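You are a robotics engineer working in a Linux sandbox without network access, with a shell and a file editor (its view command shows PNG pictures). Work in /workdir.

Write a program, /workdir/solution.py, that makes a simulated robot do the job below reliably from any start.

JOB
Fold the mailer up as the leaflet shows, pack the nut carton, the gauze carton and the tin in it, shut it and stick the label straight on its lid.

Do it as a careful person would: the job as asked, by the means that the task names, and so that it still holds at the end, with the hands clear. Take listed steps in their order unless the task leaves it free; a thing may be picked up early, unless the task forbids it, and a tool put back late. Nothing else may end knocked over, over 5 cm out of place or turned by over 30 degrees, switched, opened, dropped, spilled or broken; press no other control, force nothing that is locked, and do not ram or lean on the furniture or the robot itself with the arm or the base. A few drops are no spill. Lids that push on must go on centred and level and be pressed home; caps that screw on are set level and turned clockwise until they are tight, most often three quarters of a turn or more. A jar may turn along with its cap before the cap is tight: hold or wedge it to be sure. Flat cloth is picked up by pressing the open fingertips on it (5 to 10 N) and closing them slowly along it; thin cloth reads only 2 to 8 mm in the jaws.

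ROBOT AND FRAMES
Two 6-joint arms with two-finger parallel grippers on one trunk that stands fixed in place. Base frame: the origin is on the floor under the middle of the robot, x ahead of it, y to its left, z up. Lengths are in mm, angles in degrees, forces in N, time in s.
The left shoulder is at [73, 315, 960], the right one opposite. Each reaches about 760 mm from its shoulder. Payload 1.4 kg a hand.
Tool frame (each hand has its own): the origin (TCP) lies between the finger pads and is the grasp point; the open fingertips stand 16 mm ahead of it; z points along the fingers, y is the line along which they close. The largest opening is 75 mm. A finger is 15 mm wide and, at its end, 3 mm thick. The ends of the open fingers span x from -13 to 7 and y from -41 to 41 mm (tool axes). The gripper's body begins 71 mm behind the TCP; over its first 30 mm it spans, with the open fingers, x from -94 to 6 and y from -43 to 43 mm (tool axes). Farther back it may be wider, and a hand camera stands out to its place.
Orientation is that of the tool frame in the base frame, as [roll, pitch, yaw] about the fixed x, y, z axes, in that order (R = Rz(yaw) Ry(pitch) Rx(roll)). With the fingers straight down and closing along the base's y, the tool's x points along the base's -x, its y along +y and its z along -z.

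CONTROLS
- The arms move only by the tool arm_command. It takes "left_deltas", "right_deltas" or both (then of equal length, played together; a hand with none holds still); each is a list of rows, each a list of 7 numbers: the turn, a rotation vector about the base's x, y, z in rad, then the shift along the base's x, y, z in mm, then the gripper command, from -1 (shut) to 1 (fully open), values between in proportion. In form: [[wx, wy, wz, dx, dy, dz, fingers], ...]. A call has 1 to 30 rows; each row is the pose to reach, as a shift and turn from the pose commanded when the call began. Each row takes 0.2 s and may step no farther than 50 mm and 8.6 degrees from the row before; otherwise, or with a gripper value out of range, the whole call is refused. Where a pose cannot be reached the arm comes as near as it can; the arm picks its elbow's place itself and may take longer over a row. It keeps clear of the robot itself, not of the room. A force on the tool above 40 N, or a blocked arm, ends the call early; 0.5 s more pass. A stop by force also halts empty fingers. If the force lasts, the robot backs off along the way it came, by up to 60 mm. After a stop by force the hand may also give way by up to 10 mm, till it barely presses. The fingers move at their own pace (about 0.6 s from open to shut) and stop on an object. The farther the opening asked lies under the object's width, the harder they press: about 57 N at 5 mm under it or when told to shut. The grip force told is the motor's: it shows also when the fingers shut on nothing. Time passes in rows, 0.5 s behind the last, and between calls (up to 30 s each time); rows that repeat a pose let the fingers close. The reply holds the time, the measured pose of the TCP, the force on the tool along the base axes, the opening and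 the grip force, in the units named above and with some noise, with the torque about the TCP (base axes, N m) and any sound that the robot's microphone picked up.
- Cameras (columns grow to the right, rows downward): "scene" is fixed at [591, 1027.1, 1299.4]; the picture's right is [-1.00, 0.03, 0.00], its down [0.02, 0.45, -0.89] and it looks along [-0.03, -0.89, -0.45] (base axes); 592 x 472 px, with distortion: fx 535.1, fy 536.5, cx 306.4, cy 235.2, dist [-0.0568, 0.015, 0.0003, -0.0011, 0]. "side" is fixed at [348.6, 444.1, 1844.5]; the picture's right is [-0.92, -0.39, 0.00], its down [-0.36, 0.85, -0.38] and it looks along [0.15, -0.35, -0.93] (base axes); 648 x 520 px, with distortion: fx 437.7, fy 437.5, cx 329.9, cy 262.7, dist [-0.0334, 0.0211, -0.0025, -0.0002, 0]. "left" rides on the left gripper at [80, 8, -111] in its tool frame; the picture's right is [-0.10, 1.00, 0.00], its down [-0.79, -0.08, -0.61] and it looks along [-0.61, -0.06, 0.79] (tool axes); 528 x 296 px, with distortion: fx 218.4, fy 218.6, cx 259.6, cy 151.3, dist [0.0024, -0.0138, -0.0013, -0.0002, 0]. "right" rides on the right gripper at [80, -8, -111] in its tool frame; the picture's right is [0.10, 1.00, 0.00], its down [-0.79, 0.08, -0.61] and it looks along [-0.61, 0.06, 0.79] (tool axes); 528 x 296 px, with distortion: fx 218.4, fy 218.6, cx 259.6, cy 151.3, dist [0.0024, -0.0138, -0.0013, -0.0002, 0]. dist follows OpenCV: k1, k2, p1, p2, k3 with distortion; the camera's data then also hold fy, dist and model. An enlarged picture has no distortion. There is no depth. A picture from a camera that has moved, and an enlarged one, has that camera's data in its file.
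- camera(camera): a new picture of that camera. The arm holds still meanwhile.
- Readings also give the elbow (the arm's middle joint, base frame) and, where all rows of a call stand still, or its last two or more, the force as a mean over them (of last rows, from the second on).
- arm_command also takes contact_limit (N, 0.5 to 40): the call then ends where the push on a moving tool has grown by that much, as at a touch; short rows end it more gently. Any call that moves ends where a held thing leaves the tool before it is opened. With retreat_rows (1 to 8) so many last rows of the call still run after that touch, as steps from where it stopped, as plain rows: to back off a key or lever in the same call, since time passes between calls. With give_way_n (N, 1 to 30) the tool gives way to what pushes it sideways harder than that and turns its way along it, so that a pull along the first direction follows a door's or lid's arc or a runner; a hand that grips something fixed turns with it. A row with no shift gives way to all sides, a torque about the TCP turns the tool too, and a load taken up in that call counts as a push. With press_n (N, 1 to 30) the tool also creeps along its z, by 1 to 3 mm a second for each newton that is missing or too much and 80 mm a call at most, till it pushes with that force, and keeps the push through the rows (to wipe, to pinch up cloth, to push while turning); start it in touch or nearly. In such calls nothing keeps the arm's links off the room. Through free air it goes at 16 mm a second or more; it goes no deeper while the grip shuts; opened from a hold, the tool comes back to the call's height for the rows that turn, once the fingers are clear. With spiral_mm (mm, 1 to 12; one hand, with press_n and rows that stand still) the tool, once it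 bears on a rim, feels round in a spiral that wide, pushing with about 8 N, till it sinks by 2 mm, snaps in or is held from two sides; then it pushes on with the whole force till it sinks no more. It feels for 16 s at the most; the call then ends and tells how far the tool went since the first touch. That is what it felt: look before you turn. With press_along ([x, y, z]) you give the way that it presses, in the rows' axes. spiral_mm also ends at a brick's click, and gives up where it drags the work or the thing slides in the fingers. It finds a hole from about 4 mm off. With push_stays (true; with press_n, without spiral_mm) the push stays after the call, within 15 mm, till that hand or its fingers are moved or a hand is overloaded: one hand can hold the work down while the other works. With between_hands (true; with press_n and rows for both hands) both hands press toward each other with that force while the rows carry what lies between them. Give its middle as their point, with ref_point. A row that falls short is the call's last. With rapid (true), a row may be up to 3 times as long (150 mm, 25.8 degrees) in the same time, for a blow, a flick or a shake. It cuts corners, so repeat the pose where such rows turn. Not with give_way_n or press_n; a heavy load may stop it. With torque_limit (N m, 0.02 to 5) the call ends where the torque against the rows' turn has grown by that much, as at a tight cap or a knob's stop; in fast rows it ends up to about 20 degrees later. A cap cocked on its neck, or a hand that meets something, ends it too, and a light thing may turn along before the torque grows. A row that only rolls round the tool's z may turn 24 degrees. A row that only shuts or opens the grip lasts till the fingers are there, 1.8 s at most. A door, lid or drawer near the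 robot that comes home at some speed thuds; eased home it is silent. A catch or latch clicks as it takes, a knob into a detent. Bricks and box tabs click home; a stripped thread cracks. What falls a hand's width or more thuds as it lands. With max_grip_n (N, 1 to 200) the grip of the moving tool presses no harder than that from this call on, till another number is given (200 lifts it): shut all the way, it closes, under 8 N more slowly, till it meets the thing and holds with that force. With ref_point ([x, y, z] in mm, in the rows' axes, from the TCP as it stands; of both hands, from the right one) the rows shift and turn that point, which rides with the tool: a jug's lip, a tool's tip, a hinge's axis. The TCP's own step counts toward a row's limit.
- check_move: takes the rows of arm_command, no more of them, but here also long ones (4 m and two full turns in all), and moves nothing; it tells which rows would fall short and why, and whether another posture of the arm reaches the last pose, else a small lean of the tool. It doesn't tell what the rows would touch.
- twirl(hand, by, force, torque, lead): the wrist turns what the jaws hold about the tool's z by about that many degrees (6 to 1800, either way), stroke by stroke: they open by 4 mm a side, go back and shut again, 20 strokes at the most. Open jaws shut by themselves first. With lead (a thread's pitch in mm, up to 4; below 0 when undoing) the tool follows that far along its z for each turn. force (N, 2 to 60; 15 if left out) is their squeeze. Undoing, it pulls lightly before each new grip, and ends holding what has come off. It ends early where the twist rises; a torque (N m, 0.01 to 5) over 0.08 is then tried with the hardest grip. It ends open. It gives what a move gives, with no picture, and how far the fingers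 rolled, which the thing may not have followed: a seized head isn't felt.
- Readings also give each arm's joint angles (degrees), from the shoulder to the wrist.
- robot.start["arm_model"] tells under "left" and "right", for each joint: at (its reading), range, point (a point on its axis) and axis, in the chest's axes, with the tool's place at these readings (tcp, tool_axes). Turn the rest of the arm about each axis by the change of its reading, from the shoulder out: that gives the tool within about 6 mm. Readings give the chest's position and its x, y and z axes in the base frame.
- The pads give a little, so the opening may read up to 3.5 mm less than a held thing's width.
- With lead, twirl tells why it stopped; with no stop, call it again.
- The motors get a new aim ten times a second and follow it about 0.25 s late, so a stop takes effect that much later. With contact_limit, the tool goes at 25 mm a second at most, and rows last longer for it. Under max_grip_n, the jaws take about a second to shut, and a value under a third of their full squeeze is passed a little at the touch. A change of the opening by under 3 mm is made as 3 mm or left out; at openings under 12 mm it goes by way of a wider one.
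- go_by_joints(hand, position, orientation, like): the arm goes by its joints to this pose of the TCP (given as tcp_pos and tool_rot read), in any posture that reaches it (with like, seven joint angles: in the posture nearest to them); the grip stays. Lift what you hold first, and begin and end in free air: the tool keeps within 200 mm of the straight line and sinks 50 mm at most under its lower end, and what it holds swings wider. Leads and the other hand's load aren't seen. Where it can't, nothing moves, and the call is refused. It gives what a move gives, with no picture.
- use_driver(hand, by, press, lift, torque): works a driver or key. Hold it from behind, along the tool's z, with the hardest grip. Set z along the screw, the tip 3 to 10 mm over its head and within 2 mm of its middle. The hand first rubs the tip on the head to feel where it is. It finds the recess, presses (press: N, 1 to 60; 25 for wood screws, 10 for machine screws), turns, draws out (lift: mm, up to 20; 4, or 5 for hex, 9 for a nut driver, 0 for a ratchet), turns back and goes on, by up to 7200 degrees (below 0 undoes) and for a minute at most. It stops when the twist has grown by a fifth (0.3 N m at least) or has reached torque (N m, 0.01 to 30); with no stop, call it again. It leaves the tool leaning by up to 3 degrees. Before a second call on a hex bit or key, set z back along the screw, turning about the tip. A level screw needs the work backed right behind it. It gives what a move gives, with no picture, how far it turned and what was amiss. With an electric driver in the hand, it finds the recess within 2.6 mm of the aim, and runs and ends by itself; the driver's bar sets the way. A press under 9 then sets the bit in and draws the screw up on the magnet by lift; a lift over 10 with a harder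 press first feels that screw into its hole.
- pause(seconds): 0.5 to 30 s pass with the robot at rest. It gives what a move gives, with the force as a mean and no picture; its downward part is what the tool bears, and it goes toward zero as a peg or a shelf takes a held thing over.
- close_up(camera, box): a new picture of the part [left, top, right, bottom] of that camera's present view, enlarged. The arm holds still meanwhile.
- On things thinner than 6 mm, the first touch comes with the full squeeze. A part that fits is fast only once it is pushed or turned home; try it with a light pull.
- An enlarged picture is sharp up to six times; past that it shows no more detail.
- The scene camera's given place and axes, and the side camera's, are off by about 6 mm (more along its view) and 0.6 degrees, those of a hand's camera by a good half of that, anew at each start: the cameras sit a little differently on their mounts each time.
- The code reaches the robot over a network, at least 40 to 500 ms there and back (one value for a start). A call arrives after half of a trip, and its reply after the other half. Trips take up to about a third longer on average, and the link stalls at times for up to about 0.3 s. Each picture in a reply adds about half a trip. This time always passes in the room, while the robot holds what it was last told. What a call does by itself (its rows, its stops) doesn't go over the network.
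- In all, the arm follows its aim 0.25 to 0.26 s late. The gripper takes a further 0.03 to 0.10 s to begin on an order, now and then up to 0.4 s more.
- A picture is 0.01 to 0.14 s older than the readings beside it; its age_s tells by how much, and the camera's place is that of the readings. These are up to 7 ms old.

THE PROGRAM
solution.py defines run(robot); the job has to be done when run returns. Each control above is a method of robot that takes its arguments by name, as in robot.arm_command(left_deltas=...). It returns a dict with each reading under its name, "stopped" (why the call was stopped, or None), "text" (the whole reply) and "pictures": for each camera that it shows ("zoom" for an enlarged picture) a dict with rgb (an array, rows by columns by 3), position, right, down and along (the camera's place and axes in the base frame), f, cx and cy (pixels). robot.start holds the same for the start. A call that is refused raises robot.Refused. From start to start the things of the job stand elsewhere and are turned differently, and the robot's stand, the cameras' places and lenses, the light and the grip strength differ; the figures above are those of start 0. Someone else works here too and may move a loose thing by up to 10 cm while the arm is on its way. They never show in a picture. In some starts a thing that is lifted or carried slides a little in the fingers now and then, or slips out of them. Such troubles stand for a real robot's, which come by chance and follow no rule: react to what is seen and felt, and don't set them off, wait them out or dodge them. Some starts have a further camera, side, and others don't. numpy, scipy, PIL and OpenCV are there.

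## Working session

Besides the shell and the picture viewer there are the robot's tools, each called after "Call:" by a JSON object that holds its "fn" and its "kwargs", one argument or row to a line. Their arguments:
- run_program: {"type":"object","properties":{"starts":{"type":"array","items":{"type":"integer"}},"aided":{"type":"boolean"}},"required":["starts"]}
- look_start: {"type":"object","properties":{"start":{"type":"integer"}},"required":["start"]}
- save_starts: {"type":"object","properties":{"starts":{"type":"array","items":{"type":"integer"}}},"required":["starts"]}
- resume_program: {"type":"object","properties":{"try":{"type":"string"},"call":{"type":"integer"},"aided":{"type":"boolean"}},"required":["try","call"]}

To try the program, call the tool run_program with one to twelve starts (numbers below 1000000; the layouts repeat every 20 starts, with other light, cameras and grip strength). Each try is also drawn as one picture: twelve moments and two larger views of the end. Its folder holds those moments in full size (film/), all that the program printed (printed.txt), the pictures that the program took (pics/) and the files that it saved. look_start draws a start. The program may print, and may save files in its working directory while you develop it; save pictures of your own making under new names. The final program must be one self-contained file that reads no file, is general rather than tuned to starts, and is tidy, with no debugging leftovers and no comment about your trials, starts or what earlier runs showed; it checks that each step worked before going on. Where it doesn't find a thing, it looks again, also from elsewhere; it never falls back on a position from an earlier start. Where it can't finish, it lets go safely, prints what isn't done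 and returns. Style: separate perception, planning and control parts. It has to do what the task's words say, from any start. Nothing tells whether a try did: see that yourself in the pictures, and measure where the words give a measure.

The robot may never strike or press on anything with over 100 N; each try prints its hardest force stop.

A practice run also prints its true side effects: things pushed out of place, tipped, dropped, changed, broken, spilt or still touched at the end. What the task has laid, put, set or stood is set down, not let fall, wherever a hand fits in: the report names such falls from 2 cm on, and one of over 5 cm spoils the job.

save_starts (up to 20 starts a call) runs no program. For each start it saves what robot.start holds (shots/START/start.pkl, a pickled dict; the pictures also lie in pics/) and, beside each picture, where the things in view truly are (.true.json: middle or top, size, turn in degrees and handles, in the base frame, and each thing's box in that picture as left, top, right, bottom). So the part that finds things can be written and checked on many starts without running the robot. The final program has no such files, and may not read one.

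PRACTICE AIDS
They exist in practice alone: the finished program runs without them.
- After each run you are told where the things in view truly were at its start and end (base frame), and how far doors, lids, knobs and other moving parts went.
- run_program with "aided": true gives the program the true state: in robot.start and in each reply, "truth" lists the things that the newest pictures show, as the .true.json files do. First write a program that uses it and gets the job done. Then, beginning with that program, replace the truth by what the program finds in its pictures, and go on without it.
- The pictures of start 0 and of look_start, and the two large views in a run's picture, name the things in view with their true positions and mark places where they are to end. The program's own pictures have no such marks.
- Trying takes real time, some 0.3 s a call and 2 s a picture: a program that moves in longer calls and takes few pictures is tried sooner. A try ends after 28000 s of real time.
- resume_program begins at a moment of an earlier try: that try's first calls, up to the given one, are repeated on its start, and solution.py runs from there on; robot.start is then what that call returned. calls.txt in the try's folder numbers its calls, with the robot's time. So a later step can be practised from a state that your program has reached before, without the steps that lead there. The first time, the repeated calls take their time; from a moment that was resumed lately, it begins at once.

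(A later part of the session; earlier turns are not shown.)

```bash
cd /workdir; cat /tmp/sub.py; python3 - <<'E'
exec(open('/tmp/sub.py').read())
sub('dev',"r.reply=robot.start;r.note(robot.start)\n    r.cameras","r.reply=robot.start if 'left_tcp_pos' in robot.start else robot.pause(seconds=0.5);r.note(r.reply)\n    r.cameras")
E
cat > mk2.sh <<'E'
#!/bin/bash
# usage: mk2.sh run1:ck1 run2:ck2 ... < experiment ; CK is chosen by the robot's time
cd /workdir
./mk.sh < /dev/null
python3 - "$@" <<'PY'
import sys,glob,zlib,base64
out={}
for a in sys.argv[1:]:
    r,c=a.split(':');d=glob.glob(f'runs/{r}*')[0];f=sorted(glob.glob(f'{d}/ck_{c}_*.pkl'))[0];t=float(f.split('_')[-1][:-4])
    L=[l.split() for l in open(d+'/calls.txt') if l.split() and l.split()[0].isdigit()]
    print('resume',d.split('/')[1],'call',min(L[::-1],key=lambda l:abs(float(l[1])-t)-1e-3*('pause' in l[2]))[:3],t)
    out[t]=base64.b64encode(zlib.compress(open(f,'rb').read())).decode()
open('solution.py','a').write(f"\nCKS={out!r}\n")
PY
cat >> solution.py
E
chmod +x mk2.sh
python3 - <<'E'
exec(open('/tmp/sub.py').read())
sub('dev',"    w,r=restore(robot,CK);j=DevJob(r)","    if 'CKS' in globals():\n        t=robot.start.get('time_s') or robot.pause(seconds=0.5)['time_s'];globals()['CK']=CKS[min(CKS,key=lambda k:abs(k-t))]\n    w,r=restore(robot,CK);j=DevJob(r)")
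E
sed -n 244,252p runs/079_start26/calls.txt | cut -c1-100
cat > /tmp/e.py <<'E'
LOUD=True
def lat(j,tag,t,hand):
    r=j.rig;k=r.known;a=np.array([k.get(n+t,0) for n in('outer','top','inner')]);c=np.radians(np.cumsum(a))
    G=inverse(j.world.ground);m=r.truth['mailer']
    print(f"{tag:10s} {a} x{88.3+np.cos(c)@(70.9,6.9,69.7):.1f} z{1.5+np.sin(c)@(70.9,6.9,69.7):.1f} gap{r.opening(hand)} g{r.reply[hand+'_finger_force']} tip{apply(G,r.tip(hand))} F{(G[:3,:3]@r.force(hand)).round()} Mz{m['centre'][2]} {m['tilt']} e{k.get('front_ear'+t)} {k.get('back_ear'+t)} B{k.get('back')} F{k.get('front')}",r.sounds)
def preroll(j,hand,tag):
    rig,work=j.rig,j.plan(hand,rolling(j.world,tag))
    j.travel(hand,work[0]);rig.move({hand:work[1:-1]},speed=5);rig.sounds.clear();lat(j,'rolled',tag,hand);return work[-2].pose
@guarded
def run(robot):
    j=resumed(robot);rig=j.rig;hand,t='left','L'
    deep=preroll(j,hand,t);L=lambda s:lat(j,s,t,hand)
    up=lambda d:frame(p=d*UP)@deep
    rig.move({hand:[Goal(deep,28),Goal(up(8),9.0,3*UP)]},speed=1,dwell=4,max_grip_n=200);L('pinch')
    rig.move({hand:[Goal(up(2),9.0)]},speed=2,dwell=2);L('lower')
    for f in 6,10,14,18,22:
        rig.move({hand:[Goal(up(2),9.0,-f*UP)]},dwell=3);L(f'push{f}')
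        if len(rig.sounds)>1: return
    rig.move({hand:[Goal(up(2),9.0)]},speed=2,dwell=2);L('ease')
    for g in 8,5,3:
        rig.move({hand:[Goal(up(2),0)]},dwell=6,max_grip_n=g);L(f'grip{g}')
        rig.move({hand:[Goal(up(0),0,-g*UP)]},dwell=3);L(f'push{g}')
        if len(rig.sounds)>1: return
E
./mk2.sh 079_start26:look12 079_start28:look14 < /tmp/e.py
```

```text
def sub(f,a,b):
    f='/workdir/src/'+f+'.py';s=open(f).read();assert s.count(a)==1,(f,a[:40],s.count(a));open(f,'w').write(s.replace(a,b))
def put(f,name,text):
    """replace the def/class `name` (top level or method) by text; append if absent"""
    import re
    f='/workdir/src/'+f+'.py';s=open(f).read();m=re.search(r'^( *)(def|class) '+name+r'\b',s,re.M);text=text.strip('\n')
    if not m: s=s.rstrip('\n')+('\n\n' if text.startswith(' ') else '\n\n\n')+text+'\n'
    else:
        e=re.compile(r'\n+(?= {0,%d}\S)'%len(m.group(1))).search(s,m.end());end=e.start() if e else len(s.rstrip('\n'))
        s=s[:m.start()]+text+s[end:] if text else s[:m.start()].rstrip('\n')+s[end:]
    open(f,'w').write(s)
244 710.0 s arm_command
245 710.4 s close_up
246 711.0 s close_up
247 711.5 s close_up
248 716.6 s arm_command
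249 723.6 s arm_command
250 724.9 s arm_command
251 729.4 s arm_command
252 732.7 s arm_command
resume 079_start26 call ['247', '711.5', 's'] 711.5
resume 079_start28 call ['274', '706.6', 's'] 706.6
```

Call:
{"fn": "resume_program", "kwargs": {
  "try": "079_start26",
  "call": 247,
  "aided": true
}}

```text
start 26: the program ran to its end; ended at 743 s after 8 calls; force stops 0; side effects: parcel lid is still touched; parcel flap is still touched; parcel right dust is still touched; parcel left side is still touched; parcel left inner is still touched; picture: runs/080_start26/film.png
truly, at the start (base frame, mm): mailer middle [453.0, -60.0, 741.0], turned -71.0 degrees; nut carton middle [453.0, 258.0, 758.0], turned 80.0 degrees; mailer inside top [456.0, -59.0, 743.0], turned -71.0 degrees; gauze carton middle [379.0, 271.0, 758.0], turned 80.0 degrees; tin middle [302.0, 285.0, 758.0], turned 80.0 degrees; label middle [483.0, -370.0, 815.0], turned -104.0 degrees; mailer left inner wall middle [388.0, 130.0, 741.0], turned to 0.0 degrees (shut 90.0, open 0.0); mailer left wall top middle [400.0, 94.0, 741.0], turned to 0.0 degrees (shut 90.0, open 0.0); mailer left front ear middle [334.0, 15.0, 741.0], turned to -0.0 degrees (shut 90.0, open 0.0); mailer left outer wall middle [413.0, 57.0, 741.0], turned to -0.0 degrees (shut 90.0, open 0.0); order parts board middle [379.0, 271.0, 745.0], turned 80.0 degrees; mailer left back ear middle [501.0, 71.0, 741.0], turned to 0.0 degrees (shut 90.0, open 0.0); mailer front wall middle [368.0, -89.0, 741.0], turned to 0.0 degrees (shut 90.0, open 0.0); label feeder middle [523.0, -380.0, 777.0], turned -104.0 degrees; mailer left lid wing middle [587.0, 94.0, 741.0], turned to 0.0 degrees (shut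 90.0, open 0.0); mailer back wall middle [538.0, -31.0, 741.0], turned to -0.0 degrees (shut 90.0, open 0.0)
truly, at the end (base frame, mm): mailer middle [384.0, -63.0, 741.0], turned -94.0 degrees; nut carton middle [453.0, 258.0, 758.0], turned 80.0 degrees; mailer inside top [388.0, -63.0, 743.0], turned -94.0 degrees; gauze carton middle [379.0, 271.0, 758.0], turned 80.0 degrees; tin middle [302.0, 285.0, 758.0], turned 80.0 degrees; label middle [483.0, -370.0, 815.0], turned -104.0 degrees; mailer left inner wall middle [391.0, 18.0, 779.0], turned to 100.5 degrees (shut 90.0, open 0.0); mailer left outer wall middle [391.0, 25.0, 777.0], turned to 90.3 degrees (shut 90.0, open 0.0); mailer left front ear middle [360.0, 24.0, 777.0], turned to 89.9 degrees (shut 90.0, open 0.0); mailer left wall top middle [391.0, 21.0, 813.0], turned to 79.8 degrees (shut 90.0, open 0.0); mailer left back ear middle [424.0, 19.0, 777.0], turned to 89.9 degrees (shut 90.0, open 0.0); mailer right lid wing middle [437.0, -171.0, 864.0], turned to 0.7 degrees (shut 90.0, open 0.0); mailer tuck flap middle [448.0, -68.0, 949.0], turned to 0.6 degrees (shut 90.0, open 0.0); mailer lid middle [446.0, -68.0, 865.0], turned to 3.0 degrees (shut 90.0, open 0.0); mailer front wall middle [329.0, -59.0, 777.0], turned to 87.5 degrees (shut 90.0, open 0.0); mailer back wall middle [441.0, -68.0, 777.0], turned to 85.3 degrees (shut 90.0, open 0.0)
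truly, parts that move: mailer left inner wall turns from 90 (shut) to 0 (open) degrees: 0 at the start, -2.9 to 107.3 on the way, 100.5 at the end; mailer left wall top turns from 90 (shut) to 0 (open) degrees: 0 at the start, -1.6 to 92.4 on the way, 79.8 at the end; mailer left front ear turns from 90 (shut) to 0 (open) degrees: -0 at the start, -20.1 to 156.8 on the way, 89.9 at the end; mailer left outer wall turns from 90 (shut) to 0 (open) degrees: -0 at the start, -0 to 90.3 on the way, 90.3 at the end; mailer left back ear turns from 90 (shut) to 0 (open) degrees: 0 at the start, -1.3 to 154.8 on the way, 89.9 at the end; mailer front wall turns from 90 (shut) to 0 (open) degrees: 0 at the start, 0 to 143.9 on the way, 87.5 at the end; mailer left lid wing turns from 90 (shut) to 0 (open) degrees: 0 at the start, 0 to 0 on the way, 0 at the end; mailer back wall turns from 90 (shut) to 0 (open) degrees: -0 at the start, -0 to 88.5 on the way, 85.3 at the end
rolled     [88.9 92.4 62.3] x51.8 z9.8 gap35.6 g0.0 tip[-77.8  -3.   27.7] F[1. 0. 3.] Mz741.0 0 e89.4 89.4 B84.2 F85.5 []
pinch      [ 90.   72.8 107.3] x81.8 z4.7 gap9.4 g4.8 tip[-87.   -2.3  32.9] F[-1.  0. -5.] Mz745.0 3 e89.6 89.6 B84.2 F85.5 []
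lower      [ 90.2  73.  107.1] x81.8 z4.7 gap9.4 g4.7 tip[-85.4  -4.8  27.9] F[-2. -0.  4.] Mz741.0 0 e89.8 89.8 B84.2 F85.5 []
   ! heard: click, click
push6      [ 90.3  79.8 100.5] x81.9 z3.9 gap9.4 g4.6 tip[-85.4  -6.   25.5] F[-3. -2.  8.] Mz741.0 0 e89.9 89.9 B85.3 F87.5 ['click', 'click']
```

Call:
{"fn": "resume_program", "kwargs": {
  "try": "079_start28",
  "call": 274,
  "aided": true
}}

```text
start 28: the program ran to its end; ended at 761 s after 21 calls; force stops 0; side effects: parcel lid is still touched; parcel flap is still touched; parcel right dust is still touched; parcel left side is still touched; parcel left inner is still touched; picture: runs/081_start28/film.png
truly, at the start (base frame, mm): mailer middle [471.0, 37.0, 741.0], turned -31.0 degrees; nut carton middle [529.0, 402.0, 758.0], turned 39.0 degrees; mailer inside top [473.0, 41.0, 743.0], turned -31.0 degrees; gauze carton middle [481.0, 460.0, 758.0], turned 39.0 degrees; tin middle [432.0, 520.0, 758.0], turned 39.0 degrees; label middle [523.0, -256.0, 815.0], turned -121.0 degrees; label feeder middle [558.0, -278.0, 777.0], turned -121.0 degrees; order parts board middle [481.0, 460.0, 745.0], turned 39.0 degrees; mailer right front ear middle [520.0, -94.0, 741.0], turned to -0.0 degrees (shut 90.0, open 0.0); mailer front wall middle [426.0, -40.0, 741.0], turned to 0.0 degrees (shut 90.0, open 0.0)
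truly, at the end (base frame, mm): mailer middle [366.0, 4.0, 743.0], turned -91.0 degrees; nut carton middle [529.0, 402.0, 758.0], turned 39.0 degrees; mailer inside top [370.0, 4.0, 745.0], turned -91.0 degrees; gauze carton middle [481.0, 460.0, 758.0], turned 39.0 degrees; tin middle [432.0, 520.0, 758.0], turned 39.0 degrees; label middle [523.0, -256.0, 815.0], turned -121.0 degrees; mailer left front ear middle [336.0, 90.0, 780.0], turned to 89.9 degrees (shut 90.0, open 0.0); mailer left outer wall middle [369.0, 92.0, 779.0], turned to 90.3 degrees (shut 90.0, open 0.0); mailer left inner wall middle [369.0, 86.0, 782.0], turned to 115.4 degrees (shut 90.0, open 0.0); mailer left wall top middle [370.0, 89.0, 816.0], turned to 64.4 degrees (shut 90.0, open 0.0); mailer left back ear middle [403.0, 89.0, 779.0], turned to 89.9 degrees (shut 90.0, open 0.0); mailer right lid wing middle [431.0, -100.0, 863.0], turned to 1.0 degrees (shut 90.0, open 0.0); mailer tuck flap middle [436.0, 3.0, 948.0], turned to 0.6 degrees (shut 90.0, open 0.0); mailer lid middle [434.0, 3.0, 864.0], turned to 7.7 degrees (shut 90.0, open 0.0); mailer front wall middle [310.0, 5.0, 780.0], turned to 85.3 degrees (shut 90.0, open 0.0); mailer back wall middle [426.0, 3.0, 777.0], turned to 82.2 degrees (shut 90.0, open 0.0)
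truly, parts that move: mailer right front ear turns from 90 (shut) to 0 (open) degrees: -0 at the start, -20.3 to -0 on the way, -8.2 at the end; mailer front wall turns from 90 (shut) to 0 (open) degrees: 0 at the start, 0 to 144 on the way, 85.3 at the end; mailer left front ear turns from 90 (shut) to 0 (open) degrees: -0 at the start, -20.3 to 156.7 on the way, 89.9 at the end; mailer left wall top turns from 90 (shut) to 0 (open) degrees: -0 at the start, -0.7 to 71.9 on the way, 64.4 at the end; mailer left outer wall turns from 90 (shut) to 0 (open) degrees: -0 at the start, -0 to 90.3 on the way, 90.3 at the end; mailer left lid wing turns from 90 (shut) to 0 (open) degrees: 0 at the start, 0 to 0 on the way, 0 at the end; mailer left inner wall turns from 90 (shut) to 0 (open) degrees: -0 at the start, -1.9 to 115.4 on the way, 115.4 at the end; mailer left back ear turns from 90 (shut) to 0 (open) degrees: 0 at the start, -1.3 to 157 on the way, 89.9 at the end
rolled     [88.8 71.9 84.6] x54.1 z11.3 gap35.3 g0.7 tip[-77.1  -4.   25.9] F[ 2. -0.  3.] Mz741.0 0 e90.5 89.2 B79.8 F85.3 []
pinch      [ 90.   68.2 111.4] x81.4 z5.3 gap9.6 g4.4 tip[-89.4  -6.5  30.7] F[-1. -0. -6.] Mz745.0 2 e89.5 90.0 B80.3 F85.3 []
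lower      [ 90.2  64.8 115. ] x81.8 z5.6 gap9.3 g3.2 tip[-88.8  -8.2  25.9] F[-2. -1.  5.] Mz742.0 0 e89.8 90.0 B80.6 F85.3 []
push6      [ 90.2  64.8 115.1] x81.9 z5.6 gap9.3 g4.3 tip[-88.5  -9.4  20.6] F[-1.  0.  7.] Mz741.0 0 e89.7 89.8 B80.7 F85.3 []
push10     [ 90.2  64.8 115.1] x81.9 z5.6 gap9.3 g4.1 tip[-88.9 -11.5  19.9] F[-0.  2.  2.] Mz741.0 0 e89.7 89.8 B80.8 F85.3 []
push14     [ 90.2  64.8 115.1] x81.9 z5.6 gap9.3 g4.1 tip[-89.1 -12.7  19.2] F[-1.  2.  4.] Mz741.0 0 e89.7 89.8 B80.9 F85.3 []
push18     [ 90.2  64.8 115.1] x81.9 z5.6 gap9.6 g5.5 tip[-89.6 -15.1  17. ] F[-1.  2.  6.] Mz741.0 0 e89.7 89.7 B80.9 F85.3 []
   ! left hand out of reach, : row 2 (row 2: the arm would meet the robot's body; short by 5.0 mm and 1.0 degrees)
   ! left hand out of reach, : row 1 (row 1: the arm would meet the robot's body; short by 12.0 mm and 2.0 degrees)
push22     [ 90.2  64.8 115.1] x81.9 z5.6 gap9.3 g4.6 tip[-89.8 -17.1  15.1] F[0. 3. 5.] Mz741.0 0 e89.7 89.7 B80.9 F85.3 []
ease       [ 90.3  64.8 115.1] x81.9 z5.6 gap9.3 g4.2 tip[-89.8  -9.7  20.3] F[-2. -1. -5.] Mz743.0 2 e90.0 90.0 B82.0 F85.3 []
grip8      [ 90.3  64.6 115.2] x81.8 z5.6 gap8.7 g34.2 tip[-89.8  -9.4  20.5] F[-3. -1. -5.] Mz743.0 2 e89.9 89.9 B82.2 F85.3 []
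push8      [ 90.3  64.6 115.3] x81.9 z5.6 gap8.7 g33.6 tip[-89.2 -11.1  19.1] F[-5. -5.  8.] Mz743.0 2 e89.9 89.9 B82.2 F85.3 []
grip5      [ 90.3  64.5 115.3] x81.8 z5.6 gap8.7 g33.4 tip[-89.9  -9.4  20.5] F[-2. -0. -5.] Mz743.0 2 e89.9 89.9 B82.2 F85.3 []
push5      [ 90.3  64.6 115.2] x81.8 z5.6 gap8.7 g33.4 tip[-89.5 -10.3  19.6] F[-5. -5.  5.] Mz743.0 2 e89.9 89.9 B82.2 F85.3 []
grip3      [ 90.3  64.5 115.3] x81.8 z5.6 gap8.7 g34.3 tip[-89.6  -9.7  20.4] F[ 0.  2. -4.] Mz743.0 2 e89.9 89.9 B82.2 F85.3 []
push3      [ 90.3  64.4 115.4] x81.8 z5.6 gap8.7 g33.6 tip[-89.5 -10.2  19.6] F[-2. -1.  4.] Mz743.0 2 e89.9 89.9 B82.2 F85.3 []
```

```bash
cd /workdir
python3 - <<'E'
import re
for s in 20,21,22,23,26,28:
    k={};n=0
    for l in open(f'runs/079_start{s}/log.txt'):
        if l.startswith('look'): n=0;lk=l[:60];continue
        k.update({a:int(b) for a,b in re.findall(r'(\w+)=(-?\d+)',l)})
        if l.startswith('roll'):
            n+=1;t='L' if l.split()[1][0]=='l' else 'R'
            if n==4: t4=k.get('t'+t)
            if n==5: print(s,t,'B',k['B'],'F',k['F'],'lid',k.get('lid'),'o',k.get('o'+t),'t',t4,k.get('t'+t),'i',k.get('i'+t),'ears',k.get('fe'+t),k.get('be'+t))
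E
./lg.sh 079_start22 'build_left' | head -12;  sed -n '/^lifted/,$p' runs/079_start22/log.txt | cut -c1-150 | head -24
```

```text
20 L B 82 F 88 lid 5 o 88 t 82 82 i 76 ears 92 89
20 R B 88 F 89 lid 0 o 88 t 98 98 i 58 ears 90 89
21 L B 82 F 87 lid 8 o 88 t 83 82 i 74 ears 91 89
21 R B 90 F 89 lid 1 o 88 t 98 98 i 55 ears 89 89
23 L B 85 F 85 lid 4 o 89 t 95 95 i 59 ears 89 89
23 R B 79 F 86 lid 1 o 88 t 71 71 i 89 ears 90 91
23 R B 88 F 86 lid 1 o 63 t 41 41 i 75 ears 90 89
23 R B 88 F 86 lid 1 o 71 t 39 39 i 78 ears 87 89
26 L B 84 F 86 lid 5 o 89 t 92 92 i 62 ears 89 89
26 R B 81 F 86 lid 1 o 89 t 75 72 i 86 ears 91 90
26 R B 81 F 86 lid 1 o 75 t 40 40 i 75 ears 90 108
26 R B 89 F 86 lid 1 o 65 t 43 43 i 72 ears 90 106
28 L B 80 F 86 lid 8 o 88 t 76 73 i 83 ears 92 89
28 L B 86 F 86 lid 1 o 66 t 43 44 i 71 ears 99 124
28 L B 86 F 86 lid 7 o 57 t 44 44 i 73 ears 94 99
== build_left_side 775s cpu 42s
grip 2.4 r[41.9 -58.9 38.5] e[-0.3 1.9 1.1] F[-3. 2. -0.] M[-6. 7. 2.] 1 0 B=79 beR=-1 lid=4
look9 fit 0.57 1s [370.  56. -95.] F=90 | [-1.  2.] 0
peak l[-63.1 -34.6 32.9] e[0.8 1.9 0.1] F[-0. 4. -2.] M[-4. 12. 1.] -0 0
look10 fit 0.57 1s [371.  55. -95.] feL=99 | [-1.  2.] 0
look11 fit 0.58 1s [371.  55. -95.] F=87 | [-1.  2.] 1
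grip 2.4 r[61.3 78.3 148.9] e[-0.7 0.8 2.8] F[-1. 5. -0.] M[-5. 10. 2.] 0 0 F=86
look12 fit 0.59 1s [369.  54. -95.] B=88 | [-1.  2.] 0
peak l[-54.8 35.4 31.3] e[2.2 1.6 3.9] F[-2. 0. 2.] M[-5. 12. 2.] -0 0 beL=145 feL=99
look13 fit 0.60 1s [370.  54. -95.] beL=91 | [-1.  2.] 0
lifted r[95.5 54.8 184. ] e[-2.1 -0.7 1.7] F[-1. 2. -0.] M[33. 14. 10.] 0 8 B=80 F=85 beL=86
under l[-194.3 -18.7 57.5] e[2. 1.1 -0.3] F[-0. -1. -2.] M[32. 13. 10.] 0 8
lifted r[95.5 54.8 184. ] e[-2.1 -0.7 1.7] F[-1. 2. -0.] M[33. 14. 10.] 0 8 B=80 F=85 beL=86
under l[-194.3 -18.7 57.5] e[2. 1.1 -0.3] F[-0. -1. -2.] M[32. 13. 10.] 0 8
lower l[-185.2 -17.7 65.7] e[-4.8 0.8 -3.9] F[1. -3. 0.] M[33. 7. 5.] 0 2 oL=2
lower l[-179.2 -18.4 67.4] e[-4.7 2.4 -2.3] F[-2. -1. 0.] M[17. 6. 2.] 0 0 lid=4 oL=0
lower l[-169. -15.7 72.9] e[-5.3 0.9 -5.8] F[-2. 4. -1.] M[7. 9. 2.] 0 0 lid=8
lower l[-157.3 -15.2 69.6] e[-5.1 1.7 -3.3] F[-1. 0. 2.] M[-3. 8. 2.] 0 0 lid=17
lower l[-145.3 -12.2 82.3] e[-3.1 0.4 -3.3] F[-2. 2. -1.] M[-3. 8. 2.] 0 0 lid=28
lower l[-128.7 -11.1 91.9] e[-3.6 0.6 -3.2] F[-2. 3. -1.] M[-3. 8. 2.] 0 0
lower l[-112. -9.3 99.1] e[-2.6 -0.3 -3.9] F[-2. 4. -1.] M[-3. 8. 2.] 0 0
lower l[-93.6 -9.8 100.8] e[-2.2 0.7 -2.8] F[-1. 4. -0.] M[-3. 8. 2.] 0 0
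look14 fit 0.48 3s [367.  52. -96.] B=80 lid=9 tuck=12 beL=85 oL=-0 wL=-7 wR=-6 | [-1.  2.] 1 ERR wR=-6/1 ERR tuck=12/-0 ERR lid=9/29 ERR B=80/67 ERR 
lifted r[93.6 56.5 181.6] e[-2.6 0.7 4.8] F[-2. 4. -1.] M[4. 1. 29.] 1 9 lid=14 B=78 oR=2 tR=2
under l[-194.5 -17.8 55.5] e[2.1 -0.1 0.1] F[-0. -1. -3.] M[5. 3. 29.] 1 9 tL=2 oL=4
lower l[-188.8 -16.9 59.8] e[-2.6 -0.3 -2.5] F[1. -2. -0.] M[4. 3. 16.] 1 6 iL=5 tL=6 oL=12
lower l[-184.7 -17.9 59.9] e[-2.7 1.5 -1.9] F[-0. -0. 0.] M[4. 2. 8.] 1 3 iL=7 tL=8 lid=16 oL=18
lower l[-178.3 -14.9 61.1] e[-2.2 -0.6 -3.4] F[-2. -1. 2.] M[4. 3. 4.] 1 2 lid=26 oL=25
lower l[-168.1 -15.9 57.9] e[-3. 1.5 -1.6] F[-0. -1. 1.] M[6. -48. 41.] -1 47 tuck=2 lid=64
lower l[-156.3 -15.3 72.9] e[-0.7 2.6 -0.8] F[-2. 3. -1.] M[9. -55. 41.] -1 46 oL=33
lower l[-145.1 -10.1 82.3] e[1.3 -1. 0.2] F[-2. 2. 0.] M[9. -56. 40.] -1 45 iL=5 tL=6 oL=43 lid=62
lower l[-131.8 -7.2 90.7] e[2.7 -2.7 -0.1] F[-4. 4. -0.] M[9. -57. 39.] -1 43 iL=1 tL=2 oL=54
lower l[-117. -5.7 96.9] e[4. -3.4 -1.1] F[-5. 4. 0.] M[10. -58. 38.] -1 41 iL=-4 tL=-2 oL=66
lower l[-106.1 -4.6 97.4] e[9.6 -3.9 1. ] F[-6. 3. -0.] M[11. -59. 37.] -1 41 iL=-7 tL=-5 wL=-8 oL=73
look15 fit -0.02 41s [367.  52. -96.] oL=48 | [69. 10.] 1 ERR wR=-6/1 ERR tuck=12/3 ERR lid=9/60 ERR B=80/68 ERR wL=-7/-1
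look16 fit -0.04 92s [367.  52. -96.] oL=48 | [69. 10.] 1 ERR wR=-6/1 ERR tuck=12/3 ERR lid=9/60 ERR B=80/68 ERR wL=-7/-1
```

```bash
cd /workdir; for r in 060 061 062; do echo "-- $r"; sed -n '/^def run/,$p' runs/$r*/solution.py | tail -16 | cut -c1-170; done; for s in 20 21 23 26 28; do echo $s; grep -A9 '^lifted' runs/079_start$s/log.txt | sed -E 's/^(lifted|under|lower) .*M\[/\1 M[/' | awk '{printf "%s | ", $0} END {print ""}' | sed -E 's/ (i|t)[LR]=-?[0-9]+//g; s/lower //g' | cut -c1-800; done
```

```text
-- 060
def run(robot):
    w,r,j=setup(robot);ck,look=tools(w,r,j);h='left';r.adrift.clear();r.aimed['right']=read_pose(r.reply,'right');r.push['right']=0*UP;r.goal['right']=r.tool('right')
    for n in ('front','back','outerL','topL','innerL','front_earL','back_earL'): w.expect(n,89,2)
    w.expect('lid',0,2)
    P=(385,110,-92)
    j.release('left',105);r.say('relL');j.release('right');r.say('relR');look('right');j.grasp(h,'front',[dict(front=88),dict(place=P,roll=-16)])
    j.shift(h,flat_frame(*P));look('right');ck('moved')
    j.ear('right','back_earR',150);j.ear('right','front_earR',148);look('right');ck('ears')
    j.roll('right','R');look('right');r.snap();ck('box')
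-- 061
def run(robot):
    w,r,j=setup(robot);ck,look=tools(w,r,j)
    j.roll('right','R');look('right');r.snap();ck('box')
-- 062
def run(robot):
    w,r,j=setup(robot);ck,look=tools(w,r,j)
    j.roll('right','R');look('right');r.snap();ck('box')
20
lifted M[9. 4. 40.] -0 12 B=82 oR=2 | under M[9. 4. 40.] -0 12 oL=3 beL=95 | M[12. -4. 22.] -1 7 oL=9 | M[16. -7. 8.] -1 3 oL=17 | M[15. -8. 3.] -2 1 lid=6 oL=23 | M[11. -8. 3.] -1 2 lid=11 oL=27 | M[11. -8. 4.] -1 3 oL=39 | M[5. -5. 2.] -1 0 lid=5 oL=53 | M[5. -5. 2.] -1 0 oL=62 | M[5. -5. 2.] -1 0 oL=73 | -- | lifted M[-10. 5. 23.] 1 14 feR=92 | under M[-9. 5. 24.] 1 14 oR=3 | M[-7. 5. 17.] 1 10 oR=10 | M[-7. 4. 11.] 1 6 oR=20 | M[-7. 4. 5.] 1 2 oR=31 | M[-6. 4. 1.] 1 0 oR=38 | M[-6. 4. 2.] 1 1 oR=49 | M[-6. 5. 1.] 1 0 oR=60 | M[-6. 5. 2.] 1 0 oR=70 | M[-6. 5. 1.] 1 0 oR=85 | 
21
lifted M[7. -0. 39.] -0 12 B=82 oR=2 | under M[7. -1. 39.] -0 12 oL=2 beL=91 | M[10. -7. 21.] -0 7 oL=9 | M[14. -11. 7.] -0 3 oL=16 | M[14. -10. 3.] -0 1 lid=5 oL=22 | M[7. -10. 4.] -0 2 lid=10 oL=27 | M[6. -10. 5.] -0 4 oL=39 | M[5. -9. 6.] -0 5 oL=50 | M[5. -9. 4.] -0 3 lid=8 oL=59 | M[5. -10. 3.] -0 2 oL=70 | -- | lifted M[-9. -1. 23.] -0 14 feR=92 | under M[-9. -1. 24.] -0 15 oR=2 | M[-7. -4. 18.] -1 10 oR=11 | M[-6. -3. 12.] -1 6 oR=18 | M[-6. -3. 5.] -0 2 oR=32 | M[-5. -3. 2.] -0 0 oR=39 | M[-5. -3. 2.] -0 0 oR=48 | M[-5. -3. 2.] -0 0 oR=59 | M[-5. -3. 2.] -0 0 oR=71 | M[-5. -3. 1.] -0 0 oR=84 | 
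23
lifted M[9. -4. 44.] -0 11 B=85 | under M[9. -4. 44.] -0 12 oL=2 beL=96 | M[7. -6. 29.] -0 9 oL=9 | M[6. -8. 14.] -0 5 oL=16 | M[6. -10. 5.] 1 2 oL=25 | M[6. -10. 2.] 1 0 lid=6 oL=31 | M[6. -10. 3.] -0 1 oL=42 | M[5. -11. 3.] -0 1 oL=52 | M[5. -11. 2.] -0 0 oL=63 | M[5. -11. 2.] -0 0 oL=74 | -- | lifted M[-5. -4. 26.] -1 15 F=86 oL=84 feR=90 | under M[-5. -4. 26.] -1 16 oR=3 beL=88 | M[-2. -3. 19.] -2 11 oR=9 | M[-0. -1. 13.] -2 7 oR=16 | M[-0. -1. 5.] -2 3 oR=25 | M[-0. -1. 1.] -2 0 oR=35 | M[1. -1. 2.] -2 0 oR=45 | M[1. -1. 2.] -2 0 oR=56 | M[1. -1. 2.] -2 0 oR=65 | M[1. -1. 1.] -2 0 oR=77 | 
26
lifted M[10. 13. 38.] -1 12 B=82 oR=2 | under M[10. 13. 39.] -1 13 oL=3 beL=92 | M[12. 4. 23.] -1 8 oL=10 | M[18. -3. 8.] -1 3 oL=16 | M[19. -2. 2.] -2 0 lid=4 oL=24 | M[12. -1. 2.] -2 1 lid=8 oL=28 | M[12. -1. 3.] -2 2 oL=39 | M[9. -0. 4.] -1 2 oL=51 | M[9. -0. 3.] -1 2 oL=60 | M[9. -0. 2.] -1 1 lid=7 oL=71 | -- | lifted M[-3. 14. 26.] -1 15 F=86 feR=93 | under M[-2. 14. 27.] -1 15 | M[2. 16. 20.] -2 11 oR=9 | M[3. 15. 13.] -2 7 oR=16 | M[3. 15. 5.] -3 2 oR=29 | M[5. 18. 1.] -3 0 oR=40 | M[4. 17. 1.] -3 0 oR=51 | M[4. 16. 2.] -2 1 oR=63 | M[4. 16. 2.] -2 1 oR=75 | M[4. 16. 2.] -2 1 oR=88 | 
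28
lifted M[8. 6. 38.] -0 12 B=82 oR=2 | under M[7. 5. 39.] -0 12 oL=3 beL=94 | M[10. -0. 22.] -1 7 oL=10 | M[13. -4. 9.] -1 4 oL=17 | M[13. -4. 4.] -1 2 lid=5 oL=24 | M[13. -4. 3.] -1 2 lid=11 oL=27 | M[8. -4. 5.] -1 4 oL=38 | M[8. -4. 5.] -1 4 lid=8 oL=49 | M[7. -4. 5.] -1 3 oL=60 | M[7. -4. 4.] -1 3 oL=70 | 
```

```bash
cd /workdir; python3 - <<'E'
s=open('/tmp/e.py').read();s=s[:s.index('@guarded')];open('/tmp/lat.py','w').write(s)
E
cat /tmp/lat.py > /tmp/e.py; cat >> /tmp/e.py <<'E'
@guarded
def run(robot):
    j=resumed(robot);rig=j.rig;hand,t='left','L';G=j.world.ground
    deep=preroll(j,hand,t);L=lambda s:lat(j,s,t,hand)
    up=lambda d:frame(p=d*UP)@deep
    print((inverse(G)@deep)[:3,:3].T)
    rig.move({hand:[Goal(deep,28),Goal(up(5),9.0,3*UP)]},speed=1,dwell=4,max_grip_n=200);L('pinch')
    for lean,y,z in (30,10,20),(40,20,20),(48,30,20),(48,30,16),(48,30,12),(48,30,9),(48,30,6),(48,30,3),(48,30,0),(48,30,-5):
        P=G@frame(p=(z-3.5)*UP)@reaching_in(lean,-84.8,y)
        if z==20: print(joints_for(hand,P))
        rig.move({hand:[Goal(P,9.0)]},speed=3,turn=2,dwell=2);L(f'{lean} {z}')
        if len(rig.sounds)>1: break
    rig.snap('scene',(-85,-30,70),130)
E
./mk2.sh 079_start26:look12 079_start28:look14 < /tmp/e.py
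```

```text
resume 079_start26 call ['247', '711.5', 's'] 711.5
resume 079_start28 call ['274', '706.6', 's'] 706.6
```

Call:
{"fn": "resume_program", "kwargs": {
  "try": "079_start28",
  "call": 274,
  "aided": true
}}

```text
start 28: the program ran to its end; ended at 750 s after 18 calls; force stops 0; side effects: parcel lid is still touched; parcel flap is still touched; parcel right dust is still touched; parcel left side is still touched; parcel left inner is still touched; parcel front is still touched; picture: runs/082_start28/film.png
truly, at the start (base frame, mm): mailer middle [471.0, 37.0, 741.0], turned -31.0 degrees; nut carton middle [529.0, 402.0, 758.0], turned 39.0 degrees; mailer inside top [473.0, 41.0, 743.0], turned -31.0 degrees; gauze carton middle [481.0, 460.0, 758.0], turned 39.0 degrees; tin middle [432.0, 520.0, 758.0], turned 39.0 degrees; label middle [523.0, -256.0, 815.0], turned -121.0 degrees; label feeder middle [558.0, -278.0, 777.0], turned -121.0 degrees; order parts board middle [481.0, 460.0, 745.0], turned 39.0 degrees; mailer right front ear middle [520.0, -94.0, 741.0], turned to -0.0 degrees (shut 90.0, open 0.0); mailer front wall middle [426.0, -40.0, 741.0], turned to 0.0 degrees (shut 90.0, open 0.0)
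truly, at the end (base frame, mm): mailer middle [403.0, -5.0, 742.0], turned -93.0 degrees; nut carton middle [529.0, 402.0, 758.0], turned 39.0 degrees; mailer inside top [406.0, -5.0, 743.0], turned -93.0 degrees; gauze carton middle [481.0, 460.0, 758.0], turned 39.0 degrees; tin middle [432.0, 520.0, 758.0], turned 39.0 degrees; label middle [523.0, -256.0, 815.0], turned -121.0 degrees; mailer left outer wall middle [407.0, 83.0, 778.0], turned to 90.3 degrees (shut 90.0, open 0.0); mailer left inner wall middle [407.0, 77.0, 781.0], turned to 116.7 degrees (shut 90.0, open 0.0); mailer left front ear middle [372.0, 82.0, 779.0], turned to 90.0 degrees (shut 90.0, open 0.0); mailer left wall top middle [407.0, 80.0, 814.0], turned to 63.1 degrees (shut 90.0, open 0.0); mailer left back ear middle [436.0, 79.0, 776.0], turned to 90.0 degrees (shut 90.0, open 0.0); mailer right lid wing middle [447.0, -110.0, 865.0], turned to 0.6 degrees (shut 90.0, open 0.0); mailer tuck flap middle [450.0, -7.0, 950.0], turned to 0.3 degrees (shut 90.0, open 0.0); mailer lid middle [453.0, -7.0, 866.0], turned to 0.2 degrees (shut 90.0, open 0.0); mailer front wall middle [343.0, -1.0, 776.0], turned to 81.4 degrees (shut 90.0, open 0.0); mailer back wall middle [455.0, -7.0, 778.0], turned to 91.2 degrees (shut 90.0, open 0.0)
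truly, parts that move: mailer right front ear turns from 90 (shut) to 0 (open) degrees: -0 at the start, -8.2 to -0 on the way, -8.2 at the end; mailer front wall turns from 90 (shut) to 0 (open) degrees: 0 at the start, 0 to 85.5 on the way, 81.4 at the end; mailer right lid wing turns from 90 (shut) to 0 (open) degrees: 1.1 at the start, 0.6 to 1.1 on the way, 0.6 at the end; mailer tuck flap turns from 90 (shut) to 0 (open) degrees: 0.6 at the start, 0.3 to 0.6 on the way, 0.3 at the end; mailer lid turns from 90 (shut) to 0 (open) degrees: 8.7 at the start, -0.4 to 9.4 on the way, 0.2 at the end; mailer right back ear turns from 90 (shut) to 0 (open) degrees: -1.2 at the start, -1.2 to -1.2 on the way, -1.2 at the end; mailer back wall turns from 90 (shut) to 0 (open) degrees: 79.3 at the start, 79.3 to 91.2 on the way, 91.2 at the end; mailer left lid wing turns from 90 (shut) to 0 (open) degrees: 0 at the start, 0 to 0 on the way, 0 at the end
rolled     [88.8 72.3 84.4] x54.4 z11.2 gap35.3 g0.5 tip[-77.8  -3.9  26.2] F[ 0. -0.  3.] Mz741.0 0 e90.6 89.2 B79.9 F85.3 []
[[ 0.  -0.9 -0.5]
 [-1.  -0.  -0. ]
 [-0.   0.5 -0.9]]
   ! stopped in row 10 (left hand): the held thing left the tool
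pinch      [ 90.1  66.7 113.2] x81.8 z5.4 gap9.0 g10.2 tip[-89.7  -5.1  29.5] F[-1. -1. -5.] Mz744.0 2 e89.6 89.9 B80.5 F85.3 []
[ 39.   27.3 123.5   4.5 107.6  33.3]
30 20      [ 90.3  66.2 113.7] x81.8 z5.5 gap9.0 g9.6 tip[-86.6   9.   24.9] F[-4. -7.  6.] Mz741.0 0 e89.9 89.9 B83.1 F85.3 []
[ 41.3  26.3 131.  -10.2 114.1  32.2]
40 20      [ 90.1  66.6 113.3] x81.8 z5.4 gap9.0 g10.0 tip[-86.9  14.1  24.4] F[ 1. -1.  3.] Mz741.0 0 e89.6 89.6 B84.4 F85.3 []
[ 42.8  27.7 135.8 -23.5 119.1  30.1]
48 20      [ 90.1  66.8 113.1] x81.8 z5.4 gap9.0 g10.1 tip[-85.8  29.9  23.7] F[-1. -3.  7.] Mz742.0 0 e89.7 89.7 B91.1 F82.2 []
48 16      [ 90.1  66.8 113.1] x81.8 z5.4 gap9.0 g9.8 tip[-86.1  32.   23.4] F[-2. -4.  9.] Mz742.0 0 e89.7 89.7 B91.1 F81.6 []
48 12      [ 90.2  66.7 113.2] x81.8 z5.4 gap9.0 g9.8 tip[-84.7  32.6  23.2] F[-2. -6. 14.] Mz742.0 0 e89.8 89.7 B91.1 F81.5 []
48 9       [ 90.2  66.4 113.5] x81.8 z5.4 gap9.0 g10.2 tip[-84.5  32.9  22.9] F[-3. -7. 16.] Mz742.0 0 e89.8 89.8 B91.1 F81.4 []
48 6       [ 90.3  66.1 113.7] x81.7 z5.5 gap9.0 g9.5 tip[-84.1  33.4  22.9] F[-4. -8. 20.] Mz742.0 0 e89.9 89.9 B91.1 F81.4 []
48 3       [ 90.3  65.9 114. ] x81.9 z5.5 gap9.0 g10.2 tip[-83.8  33.8  22.5] F[ -4. -10.  24.] Mz742.0 0 e90.0 89.9 B91.1 F81.4 []
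48 0       [ 90.3  65.7 114.2] x81.9 z5.5 gap9.0 g10.2 tip[-83.6  34.2  22.3] F[ -5. -12.  28.] Mz742.0 0 e90.0 90.0 B91.1 F81.3 []
48 -5      [ 90.3  63.1 116.6] x81.8 z5.8 gap9.3 g11.2 tip[-82.3  37.4  23.1] F[ -6. -14.  33.] Mz742.0 0 e90.0 90.0 B91.2 F81.4 []
```

```bash
cd /workdir; python3 - <<'E'
import cv2,glob
f=sorted(glob.glob('runs/082_start28/pics/*zoom*.png'))[-1];cv2.imwrite('/tmp/m.jpg',cv2.imread(f))
E
```

```text
(no output)
```

View /tmp/m.jpg

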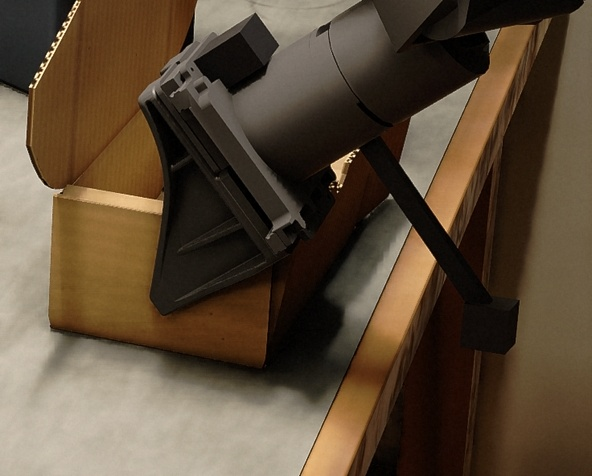

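```bash
cd /workdir; cat /tmp/lat.py > /tmp/e.py; cat >> /tmp/e.py <<'E'
@guarded
def run(robot):
    j=resumed(robot);rig=j.rig;hand,t='left','L';G=j.world.ground
    deep=preroll(j,hand,t);L=lambda s:lat(j,s,t,hand)
    P=lambda z:G@frame(p=(z-3.5)*UP)@reaching_in(45,-84.8,38)
    rig.move({hand:[Goal(P(20),30)]},speed=4,turn=3);L('leant')
    rig.move({hand:[Goal(P(26),9.0,3*UP)]},speed=.7,dwell=4,max_grip_n=200);L('pinch')
    for z in 16,12,9,6,3,0,-5:
        rig.move({hand:[Goal(P(z),9.0)]},speed=3,turn=2,dwell=2);L(f'{z}')
        if len(rig.sounds)>1: break
    rig.snap('scene',(-85,-30,70),130)
E
./mk2.sh 079_start26:look12 079_start28:look14 < /tmp/e.py
```

```text
resume 079_start26 call ['247', '711.5', 's'] 711.5
resume 079_start28 call ['274', '706.6', 's'] 706.6
```

Call:
{"fn": "resume_program", "kwargs": {
  "try": "079_start28",
  "call": 274,
  "aided": true
}}

```text
start 28: the program ran to its end; ended at 749 s after 17 calls; force stops 0; side effects: parcel lid is still touched; parcel flap is still touched; parcel right dust is still touched; parcel left side is still touched; parcel left inner is still touched; parcel left roll is still touched; picture: runs/083_start28/film.png
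truly, at the start (base frame, mm): mailer middle [471.0, 37.0, 741.0], turned -31.0 degrees; nut carton middle [529.0, 402.0, 758.0], turned 39.0 degrees; mailer inside top [473.0, 41.0, 743.0], turned -31.0 degrees; gauze carton middle [481.0, 460.0, 758.0], turned 39.0 degrees; tin middle [432.0, 520.0, 758.0], turned 39.0 degrees; label middle [523.0, -256.0, 815.0], turned -121.0 degrees; label feeder middle [558.0, -278.0, 777.0], turned -121.0 degrees; order parts board middle [481.0, 460.0, 745.0], turned 39.0 degrees; mailer right front ear middle [520.0, -94.0, 741.0], turned to -0.0 degrees (shut 90.0, open 0.0); mailer front wall middle [426.0, -40.0, 741.0], turned to 0.0 degrees (shut 90.0, open 0.0)
truly, at the end (base frame, mm): mailer middle [375.0, 1.0, 741.0], turned -93.0 degrees; nut carton middle [529.0, 402.0, 758.0], turned 39.0 degrees; mailer inside top [379.0, 1.0, 743.0], turned -93.0 degrees; gauze carton middle [481.0, 460.0, 758.0], turned 39.0 degrees; tin middle [432.0, 520.0, 758.0], turned 39.0 degrees; label middle [523.0, -256.0, 815.0], turned -121.0 degrees; mailer left back ear middle [414.0, 84.0, 778.0], turned to 89.9 degrees (shut 90.0, open 0.0); mailer left inner wall middle [379.0, 82.0, 779.0], turned to 99.1 degrees (shut 90.0, open 0.0); mailer left outer wall middle [380.0, 89.0, 777.0], turned to 90.3 degrees (shut 90.0, open 0.0); mailer left wall top middle [379.0, 85.0, 813.0], turned to 81.2 degrees (shut 90.0, open 0.0); mailer right lid wing middle [434.0, -105.0, 864.0], turned to 1.0 degrees (shut 90.0, open 0.0); mailer left front ear middle [348.0, 87.0, 776.0], turned to 89.8 degrees (shut 90.0, open 0.0); mailer tuck flap middle [441.0, -2.0, 948.0], turned to 0.6 degrees (shut 90.0, open 0.0); mailer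 lid middle [440.0, -2.0, 864.0], turned to 6.1 degrees (shut 90.0, open 0.0); mailer back wall middle [434.0, -2.0, 777.0], turned to 82.6 degrees (shut 90.0, open 0.0); mailer left lid wing middle [445.0, 101.0, 864.0], turned to 0.0 degrees (shut 90.0, open 0.0)
truly, parts that move: mailer right front ear turns from 90 (shut) to 0 (open) degrees: -0 at the start, -8.2 to -0 on the way, -8.2 at the end; mailer front wall turns from 90 (shut) to 0 (open) degrees: 0 at the start, 0 to 85.5 on the way, 85.3 at the end; mailer right lid wing turns from 90 (shut) to 0 (open) degrees: 1.1 at the start, 1 to 1.1 on the way, 1 at the end; mailer tuck flap turns from 90 (shut) to 0 (open) degrees: 0.6 at the start, 0.6 to 0.6 on the way, 0.6 at the end; mailer lid turns from 90 (shut) to 0 (open) degrees: 8.7 at the start, 6.1 to 8.7 on the way, 6.1 at the end; mailer right back ear turns from 90 (shut) to 0 (open) degrees: -1.2 at the start, -1.2 to -1.2 on the way, -1.2 at the end; mailer back wall turns from 90 (shut) to 0 (open) degrees: 79.3 at the start, 79.3 to 82.6 on the way, 82.6 at the end; mailer left lid wing turns from 90 (shut) to 0 (open) degrees: 0 at the start, 0 to 0 on the way, 0 at the end
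rolled     [88.8 71.8 84.9] x54.4 z11.3 gap35.3 g0.5 tip[-77.6  -4.4  25.8] F[ 0. -1.  3.] Mz741.0 0 e90.6 89.2 B79.8 F85.3 []
leant      [89.  69.2 91.3] x58.7 z9.7 gap29.4 g0.1 tip[-78.   36.6  23.1] F[ 2. -3.  7.] Mz741.0 0 e90.3 89.2 B79.9 F85.3 []
pinch      [ 90.1  65.6 114.3] x81.9 z5.5 gap9.3 g5.5 tip[-89.8  40.9  29.3] F[-1. -1. -3.] Mz743.0 1 e89.7 90.0 B80.5 F85.3 []
   ! stopped in row 1 (left hand): the held thing left the tool
16         [ 90.2  64.8 115. ] x81.8 z5.6 gap9.3 g5.4 tip[-87.   43.3  25.4] F[-3. -3.  8.] Mz741.0 0 e89.8 89.8 B81.0 F85.3 []
   ! stopped in row 4 (left hand): the held thing left the tool
12         [ 90.2  65.9 113.9] x81.7 z5.5 gap9.3 g5.2 tip[-87.   43.3  25. ] F[-3. -4. 14.] Mz742.0 0 e89.7 89.7 B81.2 F85.3 []
9          [ 90.2  67.6 112.3] x81.8 z5.3 gap9.3 g5.6 tip[-86.8  43.3  24.6] F[-4. -5. 17.] Mz742.0 0 e89.7 89.8 B81.3 F85.3 []
6          [ 90.2  70.1 109.9] x81.8 z5.0 gap9.3 g6.3 tip[-86.8  43.6  24.1] F[-4. -7. 20.] Mz742.0 0 e89.8 89.8 B81.5 F85.3 []
3          [ 90.2  72.3 107.8] x81.8 z4.8 gap9.3 g6.6 tip[-86.9  44.4  24. ] F[-4. -9. 23.] Mz741.0 0 e89.8 89.8 B81.7 F85.3 []
0          [ 90.3  77.2 103.1] x81.9 z4.2 gap9.3 g6.7 tip[-86.3  46.5  23.8] F[ -5. -10.  25.] Mz742.0 0 e89.8 89.8 B82.0 F85.3 []
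   ! heard: click, click
-5         [90.3 80.5 99.8] x81.8 z3.8 gap9.6 g7.8 tip[-85.6  48.3  23.9] F[ -5. -11.  28.] Mz741.0 0 e89.8 89.9 B82.5 F85.3 ['click', 'click']
```

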